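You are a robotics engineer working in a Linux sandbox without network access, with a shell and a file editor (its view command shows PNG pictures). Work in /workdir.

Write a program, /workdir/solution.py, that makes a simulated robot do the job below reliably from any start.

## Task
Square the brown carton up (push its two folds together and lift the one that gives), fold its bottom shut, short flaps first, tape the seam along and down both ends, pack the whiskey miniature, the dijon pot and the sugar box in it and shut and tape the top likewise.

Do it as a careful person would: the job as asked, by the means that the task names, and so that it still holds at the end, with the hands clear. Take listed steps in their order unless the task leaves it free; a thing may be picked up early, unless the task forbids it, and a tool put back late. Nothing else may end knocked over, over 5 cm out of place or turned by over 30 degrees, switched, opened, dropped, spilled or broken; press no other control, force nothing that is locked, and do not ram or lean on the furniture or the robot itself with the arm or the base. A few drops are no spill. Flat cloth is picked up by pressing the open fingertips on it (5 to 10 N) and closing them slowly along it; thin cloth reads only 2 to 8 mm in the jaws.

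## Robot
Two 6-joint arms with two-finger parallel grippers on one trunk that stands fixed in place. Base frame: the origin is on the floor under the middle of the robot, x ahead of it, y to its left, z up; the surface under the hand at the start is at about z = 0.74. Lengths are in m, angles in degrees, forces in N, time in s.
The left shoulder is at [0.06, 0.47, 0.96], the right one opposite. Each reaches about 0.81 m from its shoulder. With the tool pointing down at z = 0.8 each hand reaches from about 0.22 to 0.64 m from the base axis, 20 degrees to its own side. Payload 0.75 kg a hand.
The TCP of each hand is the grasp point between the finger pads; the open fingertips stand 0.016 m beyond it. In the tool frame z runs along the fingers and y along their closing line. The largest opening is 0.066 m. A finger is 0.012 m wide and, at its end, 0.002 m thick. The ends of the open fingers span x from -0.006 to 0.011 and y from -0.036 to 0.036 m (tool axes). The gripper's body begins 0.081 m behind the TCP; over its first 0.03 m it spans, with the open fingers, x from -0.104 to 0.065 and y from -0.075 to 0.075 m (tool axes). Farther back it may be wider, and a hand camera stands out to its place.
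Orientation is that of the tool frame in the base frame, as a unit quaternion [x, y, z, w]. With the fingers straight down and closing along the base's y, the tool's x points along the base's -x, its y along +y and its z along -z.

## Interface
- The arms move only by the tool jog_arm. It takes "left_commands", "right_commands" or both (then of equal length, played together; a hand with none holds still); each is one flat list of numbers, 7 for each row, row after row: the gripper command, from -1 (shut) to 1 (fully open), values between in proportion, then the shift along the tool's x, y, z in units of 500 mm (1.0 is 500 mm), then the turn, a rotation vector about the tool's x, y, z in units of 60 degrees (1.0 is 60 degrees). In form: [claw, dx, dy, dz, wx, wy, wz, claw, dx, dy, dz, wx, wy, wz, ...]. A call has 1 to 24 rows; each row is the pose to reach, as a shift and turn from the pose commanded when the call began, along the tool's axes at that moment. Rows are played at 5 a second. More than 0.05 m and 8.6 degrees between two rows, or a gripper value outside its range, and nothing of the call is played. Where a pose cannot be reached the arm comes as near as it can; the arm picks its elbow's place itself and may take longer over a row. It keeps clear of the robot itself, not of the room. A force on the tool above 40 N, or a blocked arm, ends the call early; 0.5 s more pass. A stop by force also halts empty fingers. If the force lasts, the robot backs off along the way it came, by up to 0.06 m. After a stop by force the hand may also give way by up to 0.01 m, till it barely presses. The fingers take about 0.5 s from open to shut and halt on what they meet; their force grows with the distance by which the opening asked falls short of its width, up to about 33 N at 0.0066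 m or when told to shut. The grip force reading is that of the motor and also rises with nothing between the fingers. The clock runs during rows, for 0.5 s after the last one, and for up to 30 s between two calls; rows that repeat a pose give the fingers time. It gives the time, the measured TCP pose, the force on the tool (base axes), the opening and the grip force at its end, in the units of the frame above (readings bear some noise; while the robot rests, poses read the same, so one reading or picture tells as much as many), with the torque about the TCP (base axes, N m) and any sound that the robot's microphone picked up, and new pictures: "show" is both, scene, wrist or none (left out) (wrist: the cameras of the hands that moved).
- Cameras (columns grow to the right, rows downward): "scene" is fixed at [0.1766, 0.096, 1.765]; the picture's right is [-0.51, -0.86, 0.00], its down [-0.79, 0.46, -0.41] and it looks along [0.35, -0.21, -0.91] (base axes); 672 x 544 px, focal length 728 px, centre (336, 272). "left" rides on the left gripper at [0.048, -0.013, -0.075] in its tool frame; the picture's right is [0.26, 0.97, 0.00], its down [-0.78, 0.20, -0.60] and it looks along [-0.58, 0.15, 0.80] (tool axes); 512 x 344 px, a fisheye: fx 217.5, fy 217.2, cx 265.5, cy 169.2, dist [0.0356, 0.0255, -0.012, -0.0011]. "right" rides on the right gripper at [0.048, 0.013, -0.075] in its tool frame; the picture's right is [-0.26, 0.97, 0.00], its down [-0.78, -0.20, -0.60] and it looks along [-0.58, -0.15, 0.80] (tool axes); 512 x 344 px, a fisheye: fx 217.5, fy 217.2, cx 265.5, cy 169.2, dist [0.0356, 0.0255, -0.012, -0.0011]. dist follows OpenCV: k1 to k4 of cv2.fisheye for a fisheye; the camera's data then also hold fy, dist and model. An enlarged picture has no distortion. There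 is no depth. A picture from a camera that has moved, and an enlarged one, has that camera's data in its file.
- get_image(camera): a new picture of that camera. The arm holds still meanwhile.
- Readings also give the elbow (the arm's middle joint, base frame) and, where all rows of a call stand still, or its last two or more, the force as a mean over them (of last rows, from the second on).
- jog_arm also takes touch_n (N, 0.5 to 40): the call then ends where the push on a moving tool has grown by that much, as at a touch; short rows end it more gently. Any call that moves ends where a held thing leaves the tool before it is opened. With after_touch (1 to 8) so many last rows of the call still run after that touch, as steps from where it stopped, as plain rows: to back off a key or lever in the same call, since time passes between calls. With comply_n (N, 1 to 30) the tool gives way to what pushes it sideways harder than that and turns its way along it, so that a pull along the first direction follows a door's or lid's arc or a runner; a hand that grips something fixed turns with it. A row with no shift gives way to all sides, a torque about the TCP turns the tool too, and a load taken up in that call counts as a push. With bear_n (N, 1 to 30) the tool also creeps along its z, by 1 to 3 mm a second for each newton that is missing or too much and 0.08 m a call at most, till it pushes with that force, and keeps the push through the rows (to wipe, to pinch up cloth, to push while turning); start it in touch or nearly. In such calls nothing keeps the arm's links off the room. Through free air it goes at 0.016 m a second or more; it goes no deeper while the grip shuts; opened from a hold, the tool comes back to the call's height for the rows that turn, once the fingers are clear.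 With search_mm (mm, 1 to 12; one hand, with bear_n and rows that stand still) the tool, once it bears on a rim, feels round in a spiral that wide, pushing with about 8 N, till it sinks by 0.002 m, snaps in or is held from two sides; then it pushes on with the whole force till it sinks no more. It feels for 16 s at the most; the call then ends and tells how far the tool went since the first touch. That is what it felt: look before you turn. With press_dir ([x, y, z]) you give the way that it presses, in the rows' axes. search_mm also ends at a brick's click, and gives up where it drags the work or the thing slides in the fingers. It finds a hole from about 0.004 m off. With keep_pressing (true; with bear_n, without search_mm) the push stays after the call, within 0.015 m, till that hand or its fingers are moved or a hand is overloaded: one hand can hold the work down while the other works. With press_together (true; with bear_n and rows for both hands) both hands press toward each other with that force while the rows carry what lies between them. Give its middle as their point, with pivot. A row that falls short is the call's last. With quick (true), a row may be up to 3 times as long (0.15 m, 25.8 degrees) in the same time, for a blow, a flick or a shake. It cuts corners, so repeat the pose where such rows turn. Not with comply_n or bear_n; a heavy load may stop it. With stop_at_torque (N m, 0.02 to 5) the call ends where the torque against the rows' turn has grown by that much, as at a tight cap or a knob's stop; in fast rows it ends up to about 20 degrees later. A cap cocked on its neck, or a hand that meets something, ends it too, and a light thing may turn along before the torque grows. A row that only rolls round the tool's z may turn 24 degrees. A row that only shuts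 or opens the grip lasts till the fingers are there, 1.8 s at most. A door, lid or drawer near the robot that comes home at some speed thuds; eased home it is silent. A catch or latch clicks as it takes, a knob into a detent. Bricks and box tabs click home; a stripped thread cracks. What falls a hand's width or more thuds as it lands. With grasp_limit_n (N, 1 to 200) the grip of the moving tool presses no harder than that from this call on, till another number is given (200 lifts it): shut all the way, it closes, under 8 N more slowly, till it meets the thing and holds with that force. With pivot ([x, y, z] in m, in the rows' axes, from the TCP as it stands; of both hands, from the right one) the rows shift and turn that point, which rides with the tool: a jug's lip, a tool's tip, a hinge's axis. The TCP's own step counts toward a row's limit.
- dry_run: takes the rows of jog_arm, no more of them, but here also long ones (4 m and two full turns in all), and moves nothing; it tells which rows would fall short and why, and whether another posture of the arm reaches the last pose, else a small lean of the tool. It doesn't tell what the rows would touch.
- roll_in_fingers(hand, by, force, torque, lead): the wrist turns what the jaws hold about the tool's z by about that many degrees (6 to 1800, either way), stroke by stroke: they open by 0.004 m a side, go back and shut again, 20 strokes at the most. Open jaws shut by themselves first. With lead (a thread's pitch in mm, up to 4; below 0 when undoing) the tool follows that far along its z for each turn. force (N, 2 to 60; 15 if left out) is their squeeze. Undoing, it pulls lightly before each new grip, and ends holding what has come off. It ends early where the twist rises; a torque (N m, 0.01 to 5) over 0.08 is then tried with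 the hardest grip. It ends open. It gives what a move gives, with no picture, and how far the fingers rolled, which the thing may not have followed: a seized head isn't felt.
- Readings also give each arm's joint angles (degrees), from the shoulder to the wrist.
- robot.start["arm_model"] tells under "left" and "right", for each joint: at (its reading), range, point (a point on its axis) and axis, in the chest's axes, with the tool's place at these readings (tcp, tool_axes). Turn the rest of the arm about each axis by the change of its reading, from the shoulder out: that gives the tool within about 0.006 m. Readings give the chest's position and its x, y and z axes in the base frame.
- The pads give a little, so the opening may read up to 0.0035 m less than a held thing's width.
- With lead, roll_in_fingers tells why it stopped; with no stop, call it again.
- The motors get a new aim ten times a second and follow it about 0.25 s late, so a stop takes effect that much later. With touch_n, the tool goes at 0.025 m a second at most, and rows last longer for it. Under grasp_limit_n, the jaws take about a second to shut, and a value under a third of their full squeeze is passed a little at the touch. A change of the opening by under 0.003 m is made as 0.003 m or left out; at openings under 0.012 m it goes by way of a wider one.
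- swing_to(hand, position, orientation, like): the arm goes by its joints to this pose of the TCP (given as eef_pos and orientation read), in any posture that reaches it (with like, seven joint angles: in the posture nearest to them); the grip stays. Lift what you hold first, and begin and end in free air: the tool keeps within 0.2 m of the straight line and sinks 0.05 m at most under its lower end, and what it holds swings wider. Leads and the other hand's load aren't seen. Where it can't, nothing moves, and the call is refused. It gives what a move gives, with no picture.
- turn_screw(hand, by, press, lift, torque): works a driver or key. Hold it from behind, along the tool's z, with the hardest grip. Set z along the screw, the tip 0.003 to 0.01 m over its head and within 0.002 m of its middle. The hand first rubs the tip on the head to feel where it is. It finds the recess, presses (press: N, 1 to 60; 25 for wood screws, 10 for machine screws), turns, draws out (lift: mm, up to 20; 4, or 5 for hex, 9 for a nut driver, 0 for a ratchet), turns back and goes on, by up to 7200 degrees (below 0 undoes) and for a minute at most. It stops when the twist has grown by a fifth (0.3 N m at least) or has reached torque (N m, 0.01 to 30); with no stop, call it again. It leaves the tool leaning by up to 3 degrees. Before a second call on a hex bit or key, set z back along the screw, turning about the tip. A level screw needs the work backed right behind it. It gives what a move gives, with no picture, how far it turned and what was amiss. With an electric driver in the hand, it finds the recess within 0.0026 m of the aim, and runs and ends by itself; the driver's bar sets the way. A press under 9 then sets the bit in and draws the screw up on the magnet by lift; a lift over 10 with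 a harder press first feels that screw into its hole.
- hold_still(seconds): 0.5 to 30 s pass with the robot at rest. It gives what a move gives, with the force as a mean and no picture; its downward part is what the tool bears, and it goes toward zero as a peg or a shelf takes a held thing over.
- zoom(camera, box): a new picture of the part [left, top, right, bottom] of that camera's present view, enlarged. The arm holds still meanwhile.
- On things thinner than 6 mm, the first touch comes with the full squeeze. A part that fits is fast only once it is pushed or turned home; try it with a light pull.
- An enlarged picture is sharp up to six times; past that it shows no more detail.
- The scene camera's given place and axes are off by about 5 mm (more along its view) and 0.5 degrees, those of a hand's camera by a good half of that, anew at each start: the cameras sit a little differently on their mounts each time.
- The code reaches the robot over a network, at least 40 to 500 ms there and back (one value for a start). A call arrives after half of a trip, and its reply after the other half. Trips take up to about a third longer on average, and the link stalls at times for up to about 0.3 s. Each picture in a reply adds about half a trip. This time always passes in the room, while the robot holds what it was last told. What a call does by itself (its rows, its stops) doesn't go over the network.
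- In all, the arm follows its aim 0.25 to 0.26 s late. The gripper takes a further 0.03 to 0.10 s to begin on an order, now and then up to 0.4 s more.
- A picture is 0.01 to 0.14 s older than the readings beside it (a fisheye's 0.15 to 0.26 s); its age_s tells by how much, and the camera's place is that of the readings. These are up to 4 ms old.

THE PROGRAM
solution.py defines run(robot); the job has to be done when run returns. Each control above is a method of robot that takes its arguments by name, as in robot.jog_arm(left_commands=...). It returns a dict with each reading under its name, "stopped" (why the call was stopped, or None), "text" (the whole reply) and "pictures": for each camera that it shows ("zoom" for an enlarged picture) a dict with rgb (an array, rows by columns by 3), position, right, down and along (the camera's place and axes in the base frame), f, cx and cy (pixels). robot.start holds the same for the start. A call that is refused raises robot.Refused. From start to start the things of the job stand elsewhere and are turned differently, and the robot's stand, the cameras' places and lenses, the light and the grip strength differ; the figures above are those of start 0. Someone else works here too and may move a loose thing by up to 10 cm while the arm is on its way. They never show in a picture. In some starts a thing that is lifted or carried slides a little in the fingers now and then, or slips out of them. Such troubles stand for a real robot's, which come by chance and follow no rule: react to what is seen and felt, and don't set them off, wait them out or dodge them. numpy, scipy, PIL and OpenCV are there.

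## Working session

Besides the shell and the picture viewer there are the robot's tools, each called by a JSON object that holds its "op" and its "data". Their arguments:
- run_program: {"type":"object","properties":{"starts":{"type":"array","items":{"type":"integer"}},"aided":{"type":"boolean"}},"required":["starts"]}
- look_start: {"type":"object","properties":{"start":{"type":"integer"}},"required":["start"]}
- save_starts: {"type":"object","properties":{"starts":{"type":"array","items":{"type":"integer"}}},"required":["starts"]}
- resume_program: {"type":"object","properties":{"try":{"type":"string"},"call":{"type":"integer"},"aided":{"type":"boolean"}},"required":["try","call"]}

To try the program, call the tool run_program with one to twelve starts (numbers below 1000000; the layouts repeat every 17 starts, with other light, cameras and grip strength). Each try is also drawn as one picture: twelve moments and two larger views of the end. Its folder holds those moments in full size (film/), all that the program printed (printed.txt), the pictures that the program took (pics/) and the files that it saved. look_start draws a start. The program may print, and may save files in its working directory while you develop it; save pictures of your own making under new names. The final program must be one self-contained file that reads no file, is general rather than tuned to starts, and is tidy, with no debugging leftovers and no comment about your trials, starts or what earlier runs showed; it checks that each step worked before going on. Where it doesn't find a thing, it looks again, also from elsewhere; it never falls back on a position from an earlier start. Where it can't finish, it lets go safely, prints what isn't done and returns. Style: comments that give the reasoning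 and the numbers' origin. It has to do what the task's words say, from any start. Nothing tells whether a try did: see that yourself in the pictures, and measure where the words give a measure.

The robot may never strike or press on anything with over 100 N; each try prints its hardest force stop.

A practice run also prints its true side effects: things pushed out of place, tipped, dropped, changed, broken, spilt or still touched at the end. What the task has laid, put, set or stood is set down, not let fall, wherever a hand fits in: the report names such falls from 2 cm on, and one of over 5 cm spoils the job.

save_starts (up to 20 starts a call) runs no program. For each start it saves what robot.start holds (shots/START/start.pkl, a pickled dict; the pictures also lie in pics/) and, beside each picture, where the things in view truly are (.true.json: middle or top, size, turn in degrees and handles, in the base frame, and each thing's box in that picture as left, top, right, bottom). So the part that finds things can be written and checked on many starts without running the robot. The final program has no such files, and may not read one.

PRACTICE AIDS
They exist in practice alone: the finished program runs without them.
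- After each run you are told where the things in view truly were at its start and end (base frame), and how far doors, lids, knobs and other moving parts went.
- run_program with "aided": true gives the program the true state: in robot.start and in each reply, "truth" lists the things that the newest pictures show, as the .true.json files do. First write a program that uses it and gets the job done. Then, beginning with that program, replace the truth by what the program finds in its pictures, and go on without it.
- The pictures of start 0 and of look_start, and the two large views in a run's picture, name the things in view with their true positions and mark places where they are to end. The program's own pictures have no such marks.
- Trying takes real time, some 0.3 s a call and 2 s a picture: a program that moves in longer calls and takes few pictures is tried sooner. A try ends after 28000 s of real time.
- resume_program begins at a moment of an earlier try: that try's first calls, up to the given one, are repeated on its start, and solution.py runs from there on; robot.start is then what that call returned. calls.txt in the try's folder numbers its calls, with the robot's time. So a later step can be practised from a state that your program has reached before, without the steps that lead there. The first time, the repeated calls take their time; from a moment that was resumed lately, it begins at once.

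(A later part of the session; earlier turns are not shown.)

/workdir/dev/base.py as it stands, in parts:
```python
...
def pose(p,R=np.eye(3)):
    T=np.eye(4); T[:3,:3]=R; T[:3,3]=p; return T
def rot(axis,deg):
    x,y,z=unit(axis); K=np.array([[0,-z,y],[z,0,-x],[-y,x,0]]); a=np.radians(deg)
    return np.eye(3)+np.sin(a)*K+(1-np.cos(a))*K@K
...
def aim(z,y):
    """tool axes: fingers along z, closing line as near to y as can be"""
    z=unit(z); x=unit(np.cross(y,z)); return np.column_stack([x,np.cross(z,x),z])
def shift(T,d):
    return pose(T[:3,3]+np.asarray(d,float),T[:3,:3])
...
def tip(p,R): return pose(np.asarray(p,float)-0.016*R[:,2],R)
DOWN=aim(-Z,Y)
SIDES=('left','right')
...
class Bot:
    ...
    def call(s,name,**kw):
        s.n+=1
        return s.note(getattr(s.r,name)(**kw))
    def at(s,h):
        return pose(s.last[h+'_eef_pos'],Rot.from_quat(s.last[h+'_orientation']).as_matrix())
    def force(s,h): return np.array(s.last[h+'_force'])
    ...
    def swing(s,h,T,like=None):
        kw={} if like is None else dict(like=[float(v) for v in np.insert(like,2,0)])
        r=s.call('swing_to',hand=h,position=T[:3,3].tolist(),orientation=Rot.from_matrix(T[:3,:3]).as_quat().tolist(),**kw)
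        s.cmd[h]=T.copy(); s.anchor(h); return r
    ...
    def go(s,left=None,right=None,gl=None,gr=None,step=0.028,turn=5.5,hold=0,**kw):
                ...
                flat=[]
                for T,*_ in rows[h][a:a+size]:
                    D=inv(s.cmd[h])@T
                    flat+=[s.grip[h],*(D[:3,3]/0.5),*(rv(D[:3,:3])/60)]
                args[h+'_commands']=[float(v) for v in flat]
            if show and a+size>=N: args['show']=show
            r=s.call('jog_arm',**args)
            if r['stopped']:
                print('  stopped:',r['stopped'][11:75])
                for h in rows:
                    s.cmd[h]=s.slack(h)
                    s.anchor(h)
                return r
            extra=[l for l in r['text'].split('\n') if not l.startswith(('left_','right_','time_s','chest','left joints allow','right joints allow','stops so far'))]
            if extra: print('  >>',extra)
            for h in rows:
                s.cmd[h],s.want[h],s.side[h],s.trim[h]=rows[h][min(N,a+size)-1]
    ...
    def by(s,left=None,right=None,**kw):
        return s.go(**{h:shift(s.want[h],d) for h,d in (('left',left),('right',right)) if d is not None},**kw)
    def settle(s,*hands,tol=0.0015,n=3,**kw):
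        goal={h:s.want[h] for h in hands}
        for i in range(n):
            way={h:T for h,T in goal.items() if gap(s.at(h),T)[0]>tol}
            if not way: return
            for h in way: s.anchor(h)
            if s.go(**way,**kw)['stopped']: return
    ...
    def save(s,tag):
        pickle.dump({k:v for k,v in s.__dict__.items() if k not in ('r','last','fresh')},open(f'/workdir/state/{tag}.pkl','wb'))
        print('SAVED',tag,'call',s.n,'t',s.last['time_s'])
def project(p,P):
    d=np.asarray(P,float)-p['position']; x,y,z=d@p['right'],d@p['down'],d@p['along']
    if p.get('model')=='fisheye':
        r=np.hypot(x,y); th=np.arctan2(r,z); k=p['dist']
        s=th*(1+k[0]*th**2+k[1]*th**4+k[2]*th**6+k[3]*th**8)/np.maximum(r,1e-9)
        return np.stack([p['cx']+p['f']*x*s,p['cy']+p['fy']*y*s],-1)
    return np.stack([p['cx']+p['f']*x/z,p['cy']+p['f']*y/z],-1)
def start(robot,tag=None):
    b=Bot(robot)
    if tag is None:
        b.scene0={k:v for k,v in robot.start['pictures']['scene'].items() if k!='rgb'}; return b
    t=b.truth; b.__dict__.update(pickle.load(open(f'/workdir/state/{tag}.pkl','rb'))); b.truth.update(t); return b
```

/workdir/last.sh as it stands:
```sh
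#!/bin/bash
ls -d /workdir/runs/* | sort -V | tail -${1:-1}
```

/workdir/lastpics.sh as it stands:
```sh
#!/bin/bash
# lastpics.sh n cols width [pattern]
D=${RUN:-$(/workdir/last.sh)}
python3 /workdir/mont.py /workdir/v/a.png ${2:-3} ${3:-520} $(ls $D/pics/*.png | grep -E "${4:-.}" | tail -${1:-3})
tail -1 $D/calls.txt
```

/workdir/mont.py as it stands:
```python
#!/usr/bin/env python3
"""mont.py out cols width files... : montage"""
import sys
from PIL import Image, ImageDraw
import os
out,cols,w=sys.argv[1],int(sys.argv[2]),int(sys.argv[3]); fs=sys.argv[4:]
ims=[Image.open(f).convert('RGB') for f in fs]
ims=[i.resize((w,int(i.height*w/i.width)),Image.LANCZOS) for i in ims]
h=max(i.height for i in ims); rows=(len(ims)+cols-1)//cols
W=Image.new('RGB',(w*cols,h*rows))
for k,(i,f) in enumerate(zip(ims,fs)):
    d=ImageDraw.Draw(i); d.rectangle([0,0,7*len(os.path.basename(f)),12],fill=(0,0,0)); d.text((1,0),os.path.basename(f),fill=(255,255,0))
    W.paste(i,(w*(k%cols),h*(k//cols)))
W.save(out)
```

View /workdir/v/a.png

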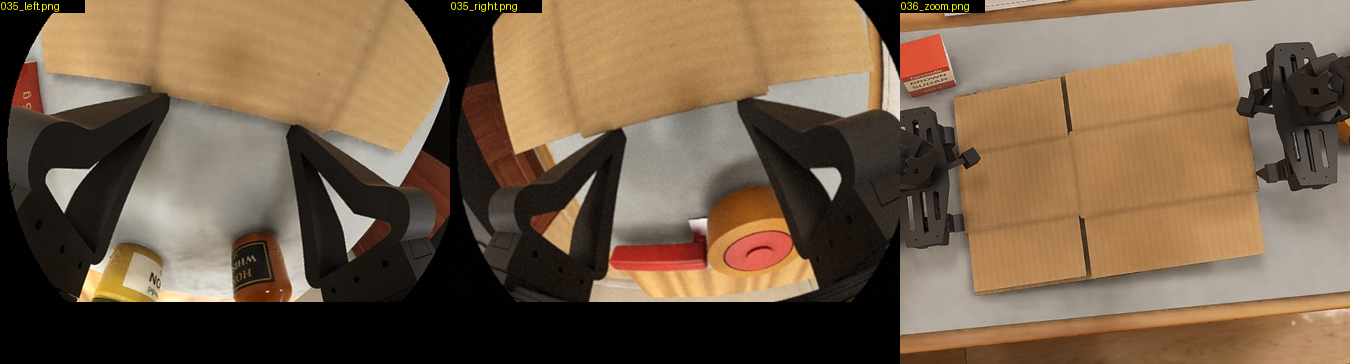

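```bash
cd /workdir; sed -i "s/                print('  stopped:',r\['stopped'\]\[11:75\])/                if 'as was asked' not in r['stopped']: print('  stopped:',r['stopped'][11:85])/" dev/base.py; cat > solution.py <<'EOF'
import sys; sys.path.insert(0,'/workdir/dev')
from base import *
def run(robot):
    b=start(robot)
    first=True
    for tl,tr,zl,zr in [(0,0,0,0.002),(15,15,0.003,0.008),(15,15,0.002,0.006),(-8,-8,0,0.002),(-8,15,0,0.007),(15,-8,0.002,0.002),(6,6,0,0.002),(25,25,0.003,0.008)]:
        c=np.array(b.truth['left wall']['centre'])+[0,-0.03,0]; c[2]=0.752
        RL=rot(X,-tl)@aim(-Z,-X)
        RR=rot(X,tr)@aim(-Z,X)
        pl=c+[0,0.1+0.018,0]; pr=c+[0,-0.24-0.018,0]
        if first: b.go(left=tip(pl+[0,0,0.2],RL),right=tip(pr+[0,0,0.2],RR)); first=False
        b.go(left=tip(pl+[0,0,0.04],RL),right=tip(pr+[0,0,0.04],RR))
        b.go(left=tip(pl+[0,0,0.02],RL),right=tip(pr+[0,0,0.02],RR))
        for h in SIDES:
            b.by(**{h:[0,0,-0.05]},touch_n=6)
        z0=[b.at(h)[2,3] for h in SIDES]
        b.by([0,0,zl+0.001],[0,0,zr+0.001]); b.settle('left','right',tol=0.001)
        b.by([0,-0.008,0],[0,0.008,0],step=0.004)
        b.by([0,-0.008,0],[0,0.012,0],step=0.004)
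        z1=[b.at(h)[2,3] for h in SIDES]
        b.by(None,[0,0.002,0.03],step=0.005)
        s=f'{tl,tr,zl,zr} dz {(np.array(z1)-z0).round(4)}'
        for i in range(3):
            r=b.by([0,-0.004,0],[0,0.005,0.004],step=0.003,show='wrist')
            s+=f" | F {b.force('left')[1]:.0f} {b.force('right')[1]:.0f} a {b.truth['left wall']['now']} z {b.truth['back wall']['centre'][2]}"
            if r['stopped'] or b.truth['left wall']['now']>4: break
        print(s)
        if b.truth['left wall']['now']>4: b.save('open'); return
        b.by(None,[0,0,-0.036],step=0.01)
        b.go(left=shift(b.at('left'),[0,0.015,0.005]),right=shift(b.at('right'),[0,-0.015,0.005]))
        b.by([0,0,0.03],[0,0,0.03],show='wrist')
EOF
```

```text
(no output)
```

{"op": "run_program", "data": {"starts": [5], "aided": true}}

```text
start 5: the program ran to its end; ended at 173 s after 133 calls; force stops 0; side effects: none; picture: runs/014_start5/film.png
truly, at the start (base frame, m): brown carton middle [0.472, -0.029, 0.754], turned -90.0 degrees; whiskey miniature middle [0.428, 0.197, 0.792], turned 85.0 degrees; brown carton inside top [0.428, -0.029, 0.825], turned -90.0 degrees; dijon pot middle [0.527, 0.25, 0.785], turned -83.0 degrees; sugar box middle [0.621, 0.118, 0.791], turned 100.0 degrees; brown carton back bottom flap middle [0.385, -0.169, 0.763], turned to 0.0 degrees (shut 90.0, open 0.0); brown carton front bottom flap middle [0.386, -0.029, 0.754], turned to 0.0 degrees (shut 90.0, open 0.0); brown carton left bottom flap middle [0.39, 0.001, 0.76], turned to 0.0 degrees (shut 90.0, open 0.0); brown carton back wall middle [0.472, -0.169, 0.763], turned to 178.0 degrees (shut 90.0, open 0.0); brown carton left wall middle [0.472, 0.001, 0.76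], turned to 2.0 degrees (shut 90.0, open 0.0); grey packing board middle [0.497, -0.1, 0.746], turned -90.0 degrees; brown carton back top flap middle [0.558, -0.17, 0.763], turned to 0.0 degrees (shut 90.0, open 0.0); brown carton left top flap middle [0.555, 0.0, 0.76], turned to 0.0 degrees (shut 90.0, open 0.0); brown carton front top flap middle [0.559, -0.03, 0.754], turned to 0.0 degrees (shut 90.0, open 0.0)
truly, at the end (base frame, m): brown carton middle [0.487, -0.014, 0.754], turned -88.0 degrees; whiskey miniature middle [0.429, 0.197, 0.792], turned 85.0 degrees; brown carton inside top [0.442, -0.016, 0.825], turned -88.0 degrees; dijon pot middle [0.527, 0.25, 0.785], turned -83.0 degrees; sugar box middle [0.622, 0.118, 0.791], turned 101.0 degrees; brown carton left wall middle [0.486, 0.016, 0.76], turned to 2.0 degrees (shut 90.0, open 0.0); brown carton back wall middle [0.491, -0.154, 0.763], turned to 178.0 degrees (shut 90.0, open 0.0); brown carton left top flap middle [0.568, 0.019, 0.76], turned to 0.0 degrees (shut 90.0, open 0.0); brown carton back bottom flap middle [0.405, -0.157, 0.763], turned to -0.2 degrees (shut 90.0, open 0.0); brown carton left bottom flap middle [0.403, 0.013, 0.76], turned to 0.0 degrees (shut 90.0, open 0.0); brown carton back top flap middle [0.578, -0.151, 0.763], turned to 0.0 degrees (shut 90.0, open 0.0); brown carton front top flap middle [0.573, -0.011, 0.754], turned to 0.1 degrees (shut 90.0, open 0.0); brown carton front bottom flap middle [0.401, -0.017, 0.754], turned to 0.0 degrees (shut 90.0, open 0.0); grey packing board middle [0.497, -0.1, 0.746], turned -90.0 degrees; red tape gun middle [0.494, -0.414, 0.781], turned 0.0 degrees; carton leaflet middle [0.804, -0.112, 0.873], turned -88.0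 degrees
truly, parts that move: brown carton back bottom flap turns from 90 (shut) to 0 (open) degrees: 0 at the start, -0.2 to 0 on the way, -0.2 at the end; brown carton front bottom flap turns from 90 (shut) to 0 (open) degrees: 0 at the start, 0 to 0 on the way, 0 at the end; brown carton left bottom flap turns from 90 (shut) to 0 (open) degrees: 0 at the start, 0 to 0 on the way, 0 at the end; brown carton back wall turns from 90 (shut) to 0 (open) degrees: 178 at the start, 178 to 178 on the way, 178 at the end; brown carton left wall turns from 90 (shut) to 0 (open) degrees: 2 at the start, 2 to 2.1 on the way, 2 at the end; brown carton back top flap turns from 90 (shut) to 0 (open) degrees: 0 at the start, 0 to 0 on the way, 0 at the end; brown carton left top flap turns from 90 (shut) to 0 (open) degrees: 0 at the start, 0 to 0 on the way, 0 at the end; brown carton front top flap turns from 90 (shut) to 0 (open) degrees: 0 at the start, 0 to 0.1 on the way, 0.1 at the end
(0, 0, 0, 0.002) dz [0.     0.0003] | F 25 -10 a 2.0 z 0.785 | F 28 -14 a 2.0 z 0.788 | F 31 -17 a 2.1 z 0.79
(15, 15, 0.003, 0.008) dz [0.0027 0.0054] | F 20 -11 a 2.0 z 0.787 | F 23 -14 a 2.0 z 0.789 | F 27 -16 a 2.1 z 0.792
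(15, 15, 0.002, 0.006) dz [0.0025 0.0055] | F 21 -11 a 2.0 z 0.786 | F 24 -13 a 2.0 z 0.788 | F 26 -17 a 2.0 z 0.79
  >> ['left hand out of reach, approached as far as the arm can: row 1 (row 1: joint 2 at its end (1 is at the shoulder); short by 0.004 m and 0.0 degrees)']
  >> ['left hand out of reach, approached as far as the arm can: row 2 (row 2: joint 2 at its end (1 is at the shoulder); short by 0.003 m and 0.0 degrees)']
(-8, -8, 0, 0.002) dz [-0.0002  0.0006] | F 6 -2 a 2.0 z 0.763 | F 5 -1 a 2.0 z 0.763 | F 16 -1 a 2.0 z 0.762
  >> ['left hand out of reach, approached as far as the arm can: row 1 (row 1: joint 2 at its end (1 is at the shoulder); short by 0.011 m and 0.0 degrees)']
  >> ['left hand out of reach, approached as far as the arm can: row 1 (row 1: joint 2 at its end (1 is at the shoulder); short by 0.012 m and 2.0 degrees)']
  >> ['left hand out of reach, approached as far as the arm can: row 3 (row 3: joint 2 at its end (1 is at the shoulder); short by 0.005 m and 0.0 degrees)']
  >> ['left hand out of reach, approached as far as the arm can: row 2 (row 2: joint 2 at its end (1 is at the shoulder); short by 0.006 m and 1.0 degrees)']
(-8, 15, 0, 0.007) dz [-0.004   0.0005] | F 22 -9 a 2.0 z 0.767 | F -2 -10 a 2.0 z 0.767 | F 14 -14 a 2.0 z 0.772
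(15, -8, 0.002, 0.002) dz [ 0.0022 -0.0001] | F 13 -3 a 2.0 z 0.763 | F 12 -5 a 2.0 z 0.763 | F 12 -9 a 2.0 z 0.763
(6, 6, 0, 0.002) dz [-0.0037  0.0003] | F 12 -2 a 2.0 z 0.763 | F 13 -3 a 2.0 z 0.763 | F 12 -1 a 2.0 z 0.763
(25, 25, 0.003, 0.008) dz [0.0011 0.0082] | F 9 -2 a 2.0 z 0.763 | F 10 -1 a 2.0 z 0.763 | F 9 -1 a 2.0 z 0.762
```

```bash
cd /workdir; cat >> dev/base.py <<'EOF'
def rays(p,U):
    U=np.asarray(U,float); x=(U[...,0]-p['cx'])/p['f']; y=(U[...,1]-p['cy'])/p.get('fy',p['f'])
    if p.get('model')=='fisheye':
        rd=np.hypot(x,y); th=rd.copy(); k=p['dist']
        for _ in range(8): th=rd/(1+k[0]*th**2+k[1]*th**4+k[2]*th**6+k[3]*th**8)
        s=np.sin(th)/np.maximum(rd,1e-9); x,y,z=x*s,y*s,np.cos(th)
    else: z=np.ones_like(x)
    d=x[...,None]*p['right']+y[...,None]*p['down']+z[...,None]*p['along']
    return d/np.linalg.norm(d,axis=-1,keepdims=True)
def on_plane(p,U,z):
    d=rays(p,U); return p['position']+d*((z-p['position'][2])/d[...,2])[...,None]
def loadpic(f):
    from PIL import Image
    p={k:(np.array(v) if isinstance(v,list) else v) for k,v in json.load(open(f.replace('.png','.json'))).items()}
    p['rgb']=np.array(Image.open(f).convert('RGB')); return p
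EOF
python3 - <<'EOF'
import sys; sys.path.insert(0,'/workdir/dev')
from base import *
for s,U in [(5,[[60,478],[400,432],[650,411]]),(1,[[0,427],[670,458]]),(8,[[0,490],[670,325]]),(16,[[0,238],[480,440]])]:
    p=pickle.load(open(f'shots/{s}/start.pkl','rb'))['pictures']['scene']
    for z in (0.8,0.833,0.86): print(s,z,on_plane(p,U,z)[:,:2].round(3).tolist())
EOF
cat > solution.py <<'EOF'
import sys; sys.path.insert(0,'/workdir/dev')
from base import *
def run(robot):
    b=start(robot)
    b.swing('left',pose([0.3,0.45,1.1],DOWN))
    R=rot(Y,-40)@DOWN
    for y in [-0.26,-0.1,0.05]:
        b.go(right=tip([0.335,y,0.85],R))
        b.go(right=tip([0.335,y,0.765],R),show='wrist')
        p=b.last['pictures']['right']
        u=project(p,[0.355,y,0.758]); print(u)
        b.call('zoom',camera='right',box=[u[0]-70,u[1]-40,u[0]+70,u[1]+55])
        b.go(right=tip([0.335,y,0.85],R))
EOF
```

```text
5 0.8 [[0.166, 0.436], [0.178, -0.095], [0.167, -0.491]]
5 0.833 [[0.17, 0.422], [0.182, -0.092], [0.171, -0.474]]
5 0.86 [[0.173, 0.409], [0.184, -0.09], [0.174, -0.461]]
1 0.8 [[0.185, 0.402], [0.18, -0.488]]
1 0.833 [[0.184, 0.387], [0.179, -0.473]]
1 0.86 [[0.183, 0.375], [0.179, -0.461]]
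8 0.8 [[0.18, 0.334], [0.18, -0.576]]
8 0.833 [[0.174, 0.32], [0.174, -0.558]]
8 0.86 [[0.169, 0.309], [0.169, -0.543]]
16 0.8 [[0.167, 0.389], [0.174, -0.415]]
16 0.833 [[0.166, 0.369], [0.173, -0.408]]
16 0.86 [[0.165, 0.353], [0.172, -0.402]]
```

{"op": "run_program", "data": {"starts": [5]}}

```text
start 5: the program ran to its end; ended at 18 s after 13 calls; force stops 0; side effects: none; picture: runs/015_start5/film.png
truly, at the start (base frame, m): brown carton middle [0.472, -0.029, 0.754], turned -90.0 degrees; whiskey miniature middle [0.428, 0.197, 0.792], turned 85.0 degrees; brown carton inside top [0.428, -0.029, 0.825], turned -90.0 degrees; dijon pot middle [0.527, 0.25, 0.785], turned -83.0 degrees; sugar box middle [0.621, 0.118, 0.791], turned 100.0 degrees; brown carton back bottom flap middle [0.385, -0.169, 0.763], turned to 0.0 degrees (shut 90.0, open 0.0); brown carton front bottom flap middle [0.386, -0.029, 0.754], turned to 0.0 degrees (shut 90.0, open 0.0); brown carton left bottom flap middle [0.39, 0.001, 0.76], turned to 0.0 degrees (shut 90.0, open 0.0); brown carton back wall middle [0.472, -0.169, 0.763], turned to 178.0 degrees (shut 90.0, open 0.0); brown carton left wall middle [0.472, 0.001, 0.76], turned to 2.0 degrees (shut 90.0, open 0.0); grey packing board middle [0.497, -0.1, 0.746], turned -90.0 degrees; brown carton back top flap middle [0.558, -0.17, 0.763], turned to 0.0 degrees (shut 90.0, open 0.0); brown carton left top flap middle [0.555, 0.0, 0.76], turned to 0.0 degrees (shut 90.0, open 0.0); brown carton front top flap middle [0.559, -0.03, 0.754], turned to 0.0 degrees (shut 90.0, open 0.0)
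truly, at the end (base frame, m): brown carton middle [0.472, -0.029, 0.754], turned -90.0 degrees; whiskey miniature middle [0.428, 0.197, 0.792], turned 85.0 degrees; brown carton inside top [0.428, -0.029, 0.825], turned -90.0 degrees; dijon pot middle [0.527, 0.25, 0.785], turned -83.0 degrees; sugar box middle [0.621, 0.118, 0.791], turned 100.0 degrees; brown carton left bottom flap middle [0.39, 0.001, 0.76], turned to 0.0 degrees (shut 90.0, open 0.0); brown carton front bottom flap middle [0.386, -0.029, 0.754], turned to 0.0 degrees (shut 90.0, open 0.0); brown carton left wall middle [0.472, 0.001, 0.76], turned to 2.0 degrees (shut 90.0, open 0.0); brown carton back bottom flap middle [0.385, -0.169, 0.763], turned to 0.0 degrees (shut 90.0, open 0.0); grey packing board middle [0.497, -0.1, 0.746], turned -90.0 degrees; brown carton left top flap middle [0.555, 0.0, 0.76], turned to 0.0 degrees (shut 90.0, open 0.0); brown carton front top flap middle [0.559, -0.03, 0.754], turned to 0.0 degrees (shut 90.0, open 0.0); brown carton right bottom flap middle [0.389, -0.199, 0.756], turned to -0.0 degrees (shut 90.0, open 0.0); brown carton back wall middle [0.472, -0.169, 0.763], turned to 178.0 degrees (shut 90.0, open 0.0); brown carton back top flap middle [0.558, -0.17, 0.763], turned to 0.0 degrees (shut 90.0, open 0.0)
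truly, parts that move: brown carton back bottom flap turns from 90 (shut) to 0 (open) degrees: 0 at the start, 0 to 0 on the way, 0 at the end; brown carton front bottom flap turns from 90 (shut) to 0 (open) degrees: 0 at the start, 0 to 0 on the way, 0 at the end; brown carton left bottom flap turns from 90 (shut) to 0 (open) degrees: 0 at the start, 0 to 0 on the way, 0 at the end; brown carton back wall turns from 90 (shut) to 0 (open) degrees: 178 at the start, 178 to 178 on the way, 178 at the end; brown carton left wall turns from 90 (shut) to 0 (open) degrees: 2 at the start, 2 to 2 on the way, 2 at the end; brown carton back top flap turns from 90 (shut) to 0 (open) degrees: 0 at the start, 0 to 0 on the way, 0 at the end; brown carton left top flap turns from 90 (shut) to 0 (open) degrees: 0 at the start, 0 to 0 on the way, 0 at the end; brown carton front top flap turns from 90 (shut) to 0 (open) degrees: 0 at the start, 0 to 0 on the way, 0 at the end
[280.0666 145.1257]
[274.8729 148.1961]
[276.4585 145.6047]
```

```bash
cd /workdir; ./lastpics.sh 6 2 600
```

```text
13 17.5 s jog_arm
```

View /workdir/v/a.png

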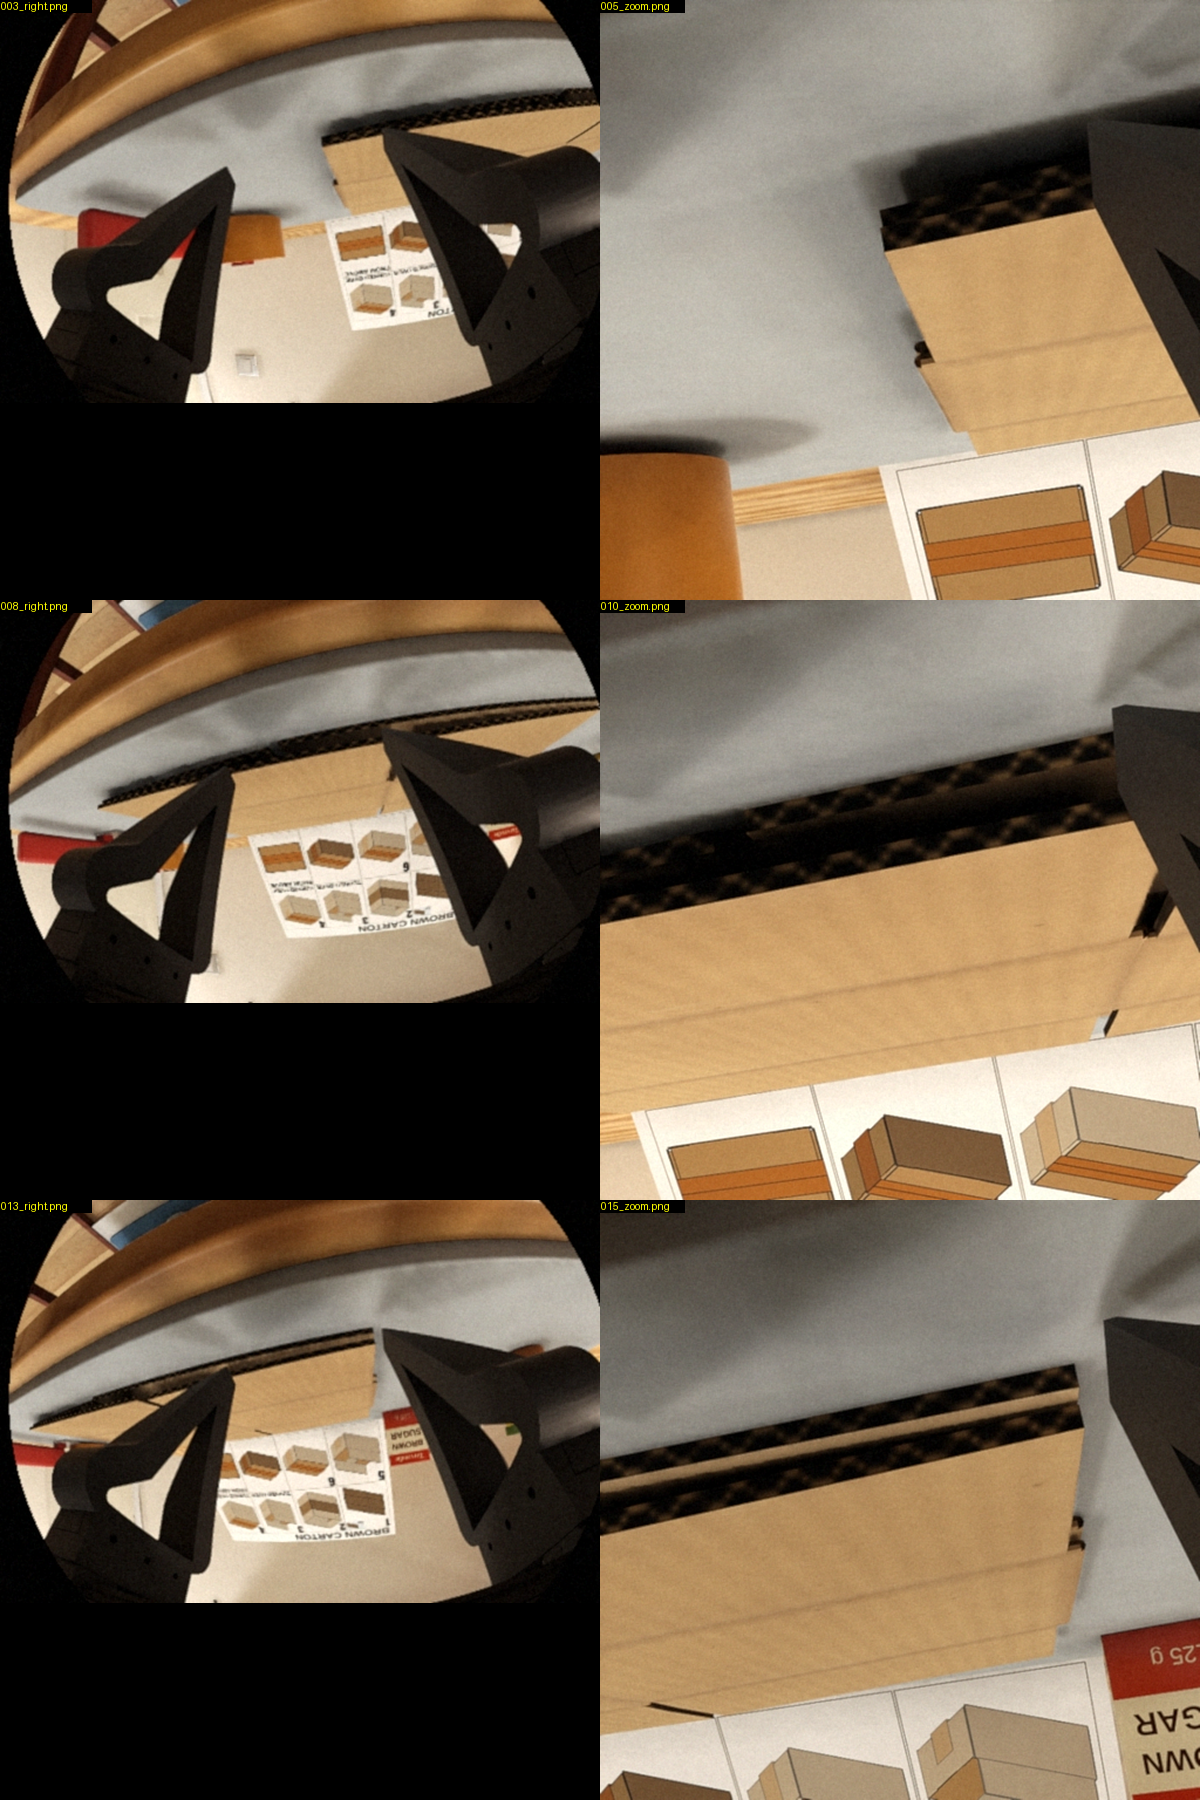

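```bash
cd /workdir; ls; cat dev/base.py; cat solution.py
```

```text
dev
last.sh
lastpics.sh
mont.py
pics
runs
shots
solution.py
start0
state
v
import re, os, sys, time, json, pickle
import numpy as np, cv2
from scipy.spatial.transform import Rotation as Rot
np.set_printoptions(precision=4, suppress=True, linewidth=170)
X,Y,Z=np.eye(3)
def unit(v):
    v=np.asarray(v,float); return v/np.linalg.norm(v)
def pose(p,R=np.eye(3)):
    T=np.eye(4); T[:3,:3]=R; T[:3,3]=p; return T
def rot(axis,deg):
    x,y,z=unit(axis); K=np.array([[0,-z,y],[z,0,-x],[-y,x,0]]); a=np.radians(deg)
    return np.eye(3)+np.sin(a)*K+(1-np.cos(a))*K@K
def inv(T):
    return pose(-T[:3,:3].T@T[:3,3],T[:3,:3].T)
def aim(z,y):
    """tool axes: fingers along z, closing line as near to y as can be"""
    z=unit(z); x=unit(np.cross(y,z)); return np.column_stack([x,np.cross(z,x),z])
def shift(T,d):
    return pose(T[:3,3]+np.asarray(d,float),T[:3,:3])
def about(T,point,axis,deg):
    R=rot(axis,deg); point=np.asarray(point,float); return pose(point+R@(T[:3,3]-point),R@T[:3,:3])
def put(T,P): return np.asarray(P,float)@T[:3,:3].T+T[:3,3]
def rv(R): return np.degrees(Rot.from_matrix(R).as_rotvec())
def blend(A,B,t):
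    return pose(A[:3,3]+(B[:3,3]-A[:3,3])*t, A[:3,:3]@Rot.from_rotvec(np.radians(rv(A[:3,:3].T@B[:3,:3]))*t).as_matrix())
def gap(A,B):
    return np.linalg.norm(A[:3,3]-B[:3,3]), np.linalg.norm(rv(A[:3,:3].T@B[:3,:3]))
def tip(p,R): return pose(np.asarray(p,float)-0.016*R[:,2],R)
DOWN=aim(-Z,Y)
SIDES=('left','right')
SGN={'left':-1.0,'right':1.0}
SHOULDER={'left':np.array([0.06,0.47,0.96]),'right':np.array([0.06,-0.47,0.96])}
L1,L2,L3,OFF=0.3058,0.300,0.200,11.23
LO=np.array([-175,-104,2,-175,-105,-175.]); HI=np.array([175,70,178,175,126,175.])
def fk(h,q,parts=False):
    s=SGN[h]; A=rot(Z,s*q[0])
    e=SHOULDER[h]+A@rot(Y,q[1]+OFF)@Z*L1
    F=A@rot(Y,q[1]+q[2]); w=e+F@Z*L2
    G=F@rot(Z,s*q[3]); R=G@rot(Y,q[4])@rot(Z,s*q[5])
    T=pose(w+R@Z*L3,R)
    return (T,e,w,A,F,G) if parts else T
def ik(h,T,near=None,flip=None):
    s=SGN[h]; w=T[:3,3]-L3*T[:3,2]-SHOULDER[h]
    az=np.degrees(np.arctan2(w[1],w[0])); r=np.hypot(w[0],w[1]); d=np.linalg.norm(w)
    if d>L1+L2-1e-4: return None
    th=np.degrees(np.arctan2(r,w[2]))
    a=np.degrees(np.arccos((L1**2+d*d-L2**2)/(2*L1*d))); b=np.degrees(np.arccos((L2**2+d*d-L1**2)/(2*L2*d)))
    q2=th-a-OFF; q4=th+b-q2
    M=(rot(Z,az)@rot(Y,q2+q4)).T@T[:3,:3]
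    q6=np.degrees(np.arctan2(np.hypot(M[0,2],M[1,2]),M[2,2]))
    q5=np.degrees(np.arctan2(M[1,2],M[0,2])); q7=np.degrees(np.arctan2(M[2,1],-M[2,0]))
    wrap=lambda v:(v+180)%360-180
    sols=[np.array([s*az,q2,q4,s*q5,q6,s*q7]),np.array([s*az,q2,q4,s*wrap(q5+180),-q6,s*wrap(q7+180)])]
    if flip is not None: return sols[flip]
    if near is None: return sols[0]
    for q in sols: q[[3,5]]=near[[3,5]]+wrap(q[[3,5]]-near[[3,5]])
    return min(sols,key=lambda q:np.abs(q-near).sum())
def band(h,q):
    """middle and half width of reading minus command"""
    s=SGN[h]; T,e,w,A,F,G=fk(h,q,True); c=w+0.09*T[:3,2]
    ax=[s*Z,A@Y,A@Y,s*F@Z,G@Y,s*T[:3,2]]; pt=[SHOULDER[h],SHOULDER[h],e,w,w,w]
    tau=np.array([sum(m*ax[j]@np.cross(P-pt[j],-Z) for P,k,m in ((e,1,8.8),(w,2,6.9),(c,4,7.8)) if j<=k) for j in range(6)])
    return np.array([0,0.18,-0.12,0.03,0,0])+np.array([0,0.142,0.125,0.45,0.45,0])*tau, np.array([0.19,0.58,0.3,0.24,0.24,0.18])+np.array([0,0.068,0.035,0,0,0])*np.abs(tau)
def seq(w): return [w] if isinstance(w,np.ndarray) and w.ndim==2 else list(w)
class Bot:
    def __init__(s,robot):
        s.r=robot; s.last=robot.start; s.n=0; s.mem={}
        s.cmd={h:s.slack(h) for h in SIDES}; s.want={h:s.at(h) for h in SIDES}
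        s.side={h:np.zeros(6) for h in SIDES}; s.trim={h:np.zeros(6) for h in SIDES}
        s.grip={h:float(np.clip(s.last[h+'_opening']/0.033-1,-1,1)) for h in SIDES}
        s.truth={}
        s.note(robot.start)
    def note(s,r):
        if 'left_eef_pos' in r: s.last=r
        s.fresh={t['name'].replace('brown carton ',''):t for t in r.get('truth',[])}
        s.truth.update(s.fresh)
        return r
    def call(s,name,**kw):
        s.n+=1
        return s.note(getattr(s.r,name)(**kw))
    def at(s,h):
        return pose(s.last[h+'_eef_pos'],Rot.from_quat(s.last[h+'_orientation']).as_matrix())
    def force(s,h): return np.array(s.last[h+'_force'])
    def opening(s,h): return s.last[h+'_opening']
    def q(s,h): return np.array(s.last[h+'_joint angles'])[[0,1,3,4,5,6]]
    def slack(s,h):
        q=ik(h,s.at(h),s.q(h))
        if q is None: q=s.q(h)
        return fk(h,q-band(h,q)[0])
    def tau(s,h):
        sg=SGN[h]; T,e,w,A,F,G=fk(h,s.q(h),True)
        ax=[sg*Z,A@Y,A@Y,sg*F@Z,G@Y,sg*T[:3,2]]; pt=[SHOULDER[h],SHOULDER[h],e,w,w,w]
        return np.array([ax[j]@(np.cross(T[:3,3]-pt[j],s.force(h))+s.last[h+'_torque']) for j in range(6)])
    def anchor(s,h):
        s.want[h]=s.at(h); q=ik(h,s.want[h],s.q(h)); qc=ik(h,s.cmd[h],s.q(h))
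        if q is None or qc is None: return
        mid,half=band(h,q); e=q-qc
        s.side[h]=np.clip((mid-e)/half,-1,1)
        s.trim[h]=np.clip(e-(mid-half*s.side[h]),-1.5,1.5)
    def swing(s,h,T,like=None):
        kw={} if like is None else dict(like=[float(v) for v in np.insert(like,2,0)])
        r=s.call('swing_to',hand=h,position=T[:3,3].tolist(),orientation=Rot.from_matrix(T[:3,:3]).as_quat().tolist(),**kw)
        s.cmd[h]=T.copy(); s.anchor(h); return r
    def lead(s,h,wants):
        out=[]; qp=ik(h,s.want[h],s.q(h)); side=s.side[h]; trim=s.trim[h]
        if qp is None: qp=s.q(h)
        for T in wants:
            q=ik(h,T,qp)
            if q is None: out.append((T,T,side,trim)); continue
            side=np.clip(side+(q-qp)/0.12,-1,1); trim=trim*np.exp(-np.abs(q-qp)/8); mid,half=band(h,q)
            out.append((fk(h,q-(mid-half*side+trim)),T,side,trim)); qp=q
        return out
    def go(s,left=None,right=None,gl=None,gr=None,step=0.028,turn=5.5,hold=0,**kw):
        way={h:seq(w) for h,w in (('left',left),('right',right)) if w is not None}
        for h,g in (('left',gl),('right',gr)):
            if g is not None:
                s.grip[h]=g; way.setdefault(h,[s.want[h]])
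        n=max(len(w) for w in way.values())
        for h in way: way[h]=[s.want[h]]+way[h]+[way[h][-1]]*(n-len(way[h]))
        rows={h:[] for h in way}
        for i in range(n):
            k=1
            for h,w in way.items():
                d,a=gap(w[i],w[i+1]); k=max(k,int(np.ceil(d/step-1e-6)),int(np.ceil(a/turn-1e-6)))
            for h,w in way.items(): rows[h]+=[blend(w[i],w[i+1],(j+1)/k) for j in range(k)]
        for h in rows: rows[h]=s.lead(h,rows[h]+[rows[h][-1]]*hold)
        i=0
        while i<len(next(iter(rows.values()))):
            prev={h:(rows[h][i-1] if i else (s.cmd[h],s.want[h])) for h in rows}
            if any(d>0.048 or a>8.3 for d,a in (gap(prev[h][0],rows[h][i][0]) for h in rows)):
                for h in rows: rows[h].insert(i,(blend(prev[h][0],rows[h][i][0],.5),blend(prev[h][1],rows[h][i][1],.5),*rows[h][i][2:]))
            else: i+=1
        N=i; show=kw.pop('show',None)
        parts=int(np.ceil(N/24)); size=int(np.ceil(N/parts))
        for a in range(0,N,size):
            args=dict(kw)
            for h in rows:
                flat=[]
                for T,*_ in rows[h][a:a+size]:
                    D=inv(s.cmd[h])@T
                    flat+=[s.grip[h],*(D[:3,3]/0.5),*(rv(D[:3,:3])/60)]
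                args[h+'_commands']=[float(v) for v in flat]
            if show and a+size>=N: args['show']=show
            r=s.call('jog_arm',**args)
            if r['stopped']:
                if 'as was asked' not in r['stopped']: print('  stopped:',r['stopped'][11:85])
                for h in rows:
                    s.cmd[h]=s.slack(h)
                    s.anchor(h)
                return r
            extra=[l for l in r['text'].split('\n') if not l.startswith(('left_','right_','time_s','chest','left joints allow','right joints allow','stops so far'))]
            if extra: print('  >>',extra)
            for h in rows:
                s.cmd[h],s.want[h],s.side[h],s.trim[h]=rows[h][min(N,a+size)-1]
                if h+' hand out of reach' in r['text']: s.cmd[h]=s.at(h); s.anchor(h); return r
        return r
    def by(s,left=None,right=None,**kw):
        return s.go(**{h:shift(s.want[h],d) for h,d in (('left',left),('right',right)) if d is not None},**kw)
    def settle(s,*hands,tol=0.0015,n=3,**kw):
        goal={h:s.want[h] for h in hands}
        for i in range(n):
            way={h:T for h,T in goal.items() if gap(s.at(h),T)[0]>tol}
            if not way: return
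            for h in way: s.anchor(h)
            if s.go(**way,**kw)['stopped']: return
    def reach(s,left=None,right=None,**kw):
        r=s.go(left=left,right=right,**kw)
        if not r['stopped']: s.settle(*[h for h,w in (('left',left),('right',right)) if w is not None])
    def show(s,h,tag=''):
        m=s.at(h); c=s.want[h]
        print(f'{tag} {h[0]} p={m[:3,3].round(3)} e={(1000*(m[:3,3]-c[:3,3])).round(0)} F={s.force(h).round(0)} o={s.opening(h)}')
    def look(s,show='both',hands=SIDES):
        return s.go(**{h:s.want[h] for h in hands},show=show)
    def pic(s,cam='scene'):
        return s.call('get_image',camera=cam)['pictures'][cam]
    def zoom(s,Xw,half,cam='scene'):
        p=s.scene0; u=project(p,Xw); h=half*p['f']/np.linalg.norm(np.asarray(Xw)-p['position'])
        return s.call('zoom',camera=cam,box=[float(max(0,u[0]-h*1.235)),float(max(0,u[1]-h)),float(min(672,u[0]+h*1.235)),float(min(544,u[1]+h))])['pictures']['zoom']
    def angles(s):
        return ' '.join(sorted(k.replace(' flap','').replace(' bottom','B').replace(' top','T').replace(' wall','W')+f'={t["now"]:.0f}' for k,t in s.fresh.items() if 'now' in t))
    def save(s,tag):
        pickle.dump({k:v for k,v in s.__dict__.items() if k not in ('r','last','fresh')},open(f'/workdir/state/{tag}.pkl','wb'))
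        print('SAVED',tag,'call',s.n,'t',s.last['time_s'])
def project(p,P):
    d=np.asarray(P,float)-p['position']; x,y,z=d@p['right'],d@p['down'],d@p['along']
    if p.get('model')=='fisheye':
        r=np.hypot(x,y); th=np.arctan2(r,z); k=p['dist']
        s=th*(1+k[0]*th**2+k[1]*th**4+k[2]*th**6+k[3]*th**8)/np.maximum(r,1e-9)
        return np.stack([p['cx']+p['f']*x*s,p['cy']+p['fy']*y*s],-1)
    return np.stack([p['cx']+p['f']*x/z,p['cy']+p['f']*y/z],-1)
def start(robot,tag=None):
    b=Bot(robot)
    if tag is None:
        b.scene0={k:v for k,v in robot.start['pictures']['scene'].items() if k!='rgb'}; return b
    t=b.truth; b.__dict__.update(pickle.load(open(f'/workdir/state/{tag}.pkl','rb'))); b.truth.update(t); return b
def rays(p,U):
    U=np.asarray(U,float); x=(U[...,0]-p['cx'])/p['f']; y=(U[...,1]-p['cy'])/p.get('fy',p['f'])
    if p.get('model')=='fisheye':
        rd=np.hypot(x,y); th=rd.copy(); k=p['dist']
        for _ in range(8): th=rd/(1+k[0]*th**2+k[1]*th**4+k[2]*th**6+k[3]*th**8)
        s=np.sin(th)/np.maximum(rd,1e-9); x,y,z=x*s,y*s,np.cos(th)
    else: z=np.ones_like(x)
    d=x[...,None]*p['right']+y[...,None]*p['down']+z[...,None]*p['along']
    return d/np.linalg.norm(d,axis=-1,keepdims=True)
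def on_plane(p,U,z):
    d=rays(p,U); return p['position']+d*((z-p['position'][2])/d[...,2])[...,None]
def loadpic(f):
    from PIL import Image
    p={k:(np.array(v) if isinstance(v,list) else v) for k,v in json.load(open(f.replace('.png','.json'))).items()}
    p['rgb']=np.array(Image.open(f).convert('RGB')); return p
import sys; sys.path.insert(0,'/workdir/dev')
from base import *
def run(robot):
    b=start(robot)
    b.swing('left',pose([0.3,0.45,1.1],DOWN))
    R=rot(Y,-40)@DOWN
    for y in [-0.26,-0.1,0.05]:
        b.go(right=tip([0.335,y,0.85],R))
        b.go(right=tip([0.335,y,0.765],R),show='wrist')
        p=b.last['pictures']['right']
        u=project(p,[0.355,y,0.758]); print(u)
        b.call('zoom',camera='right',box=[u[0]-70,u[1]-40,u[0]+70,u[1]+55])
        b.go(right=tip([0.335,y,0.85],R))
```

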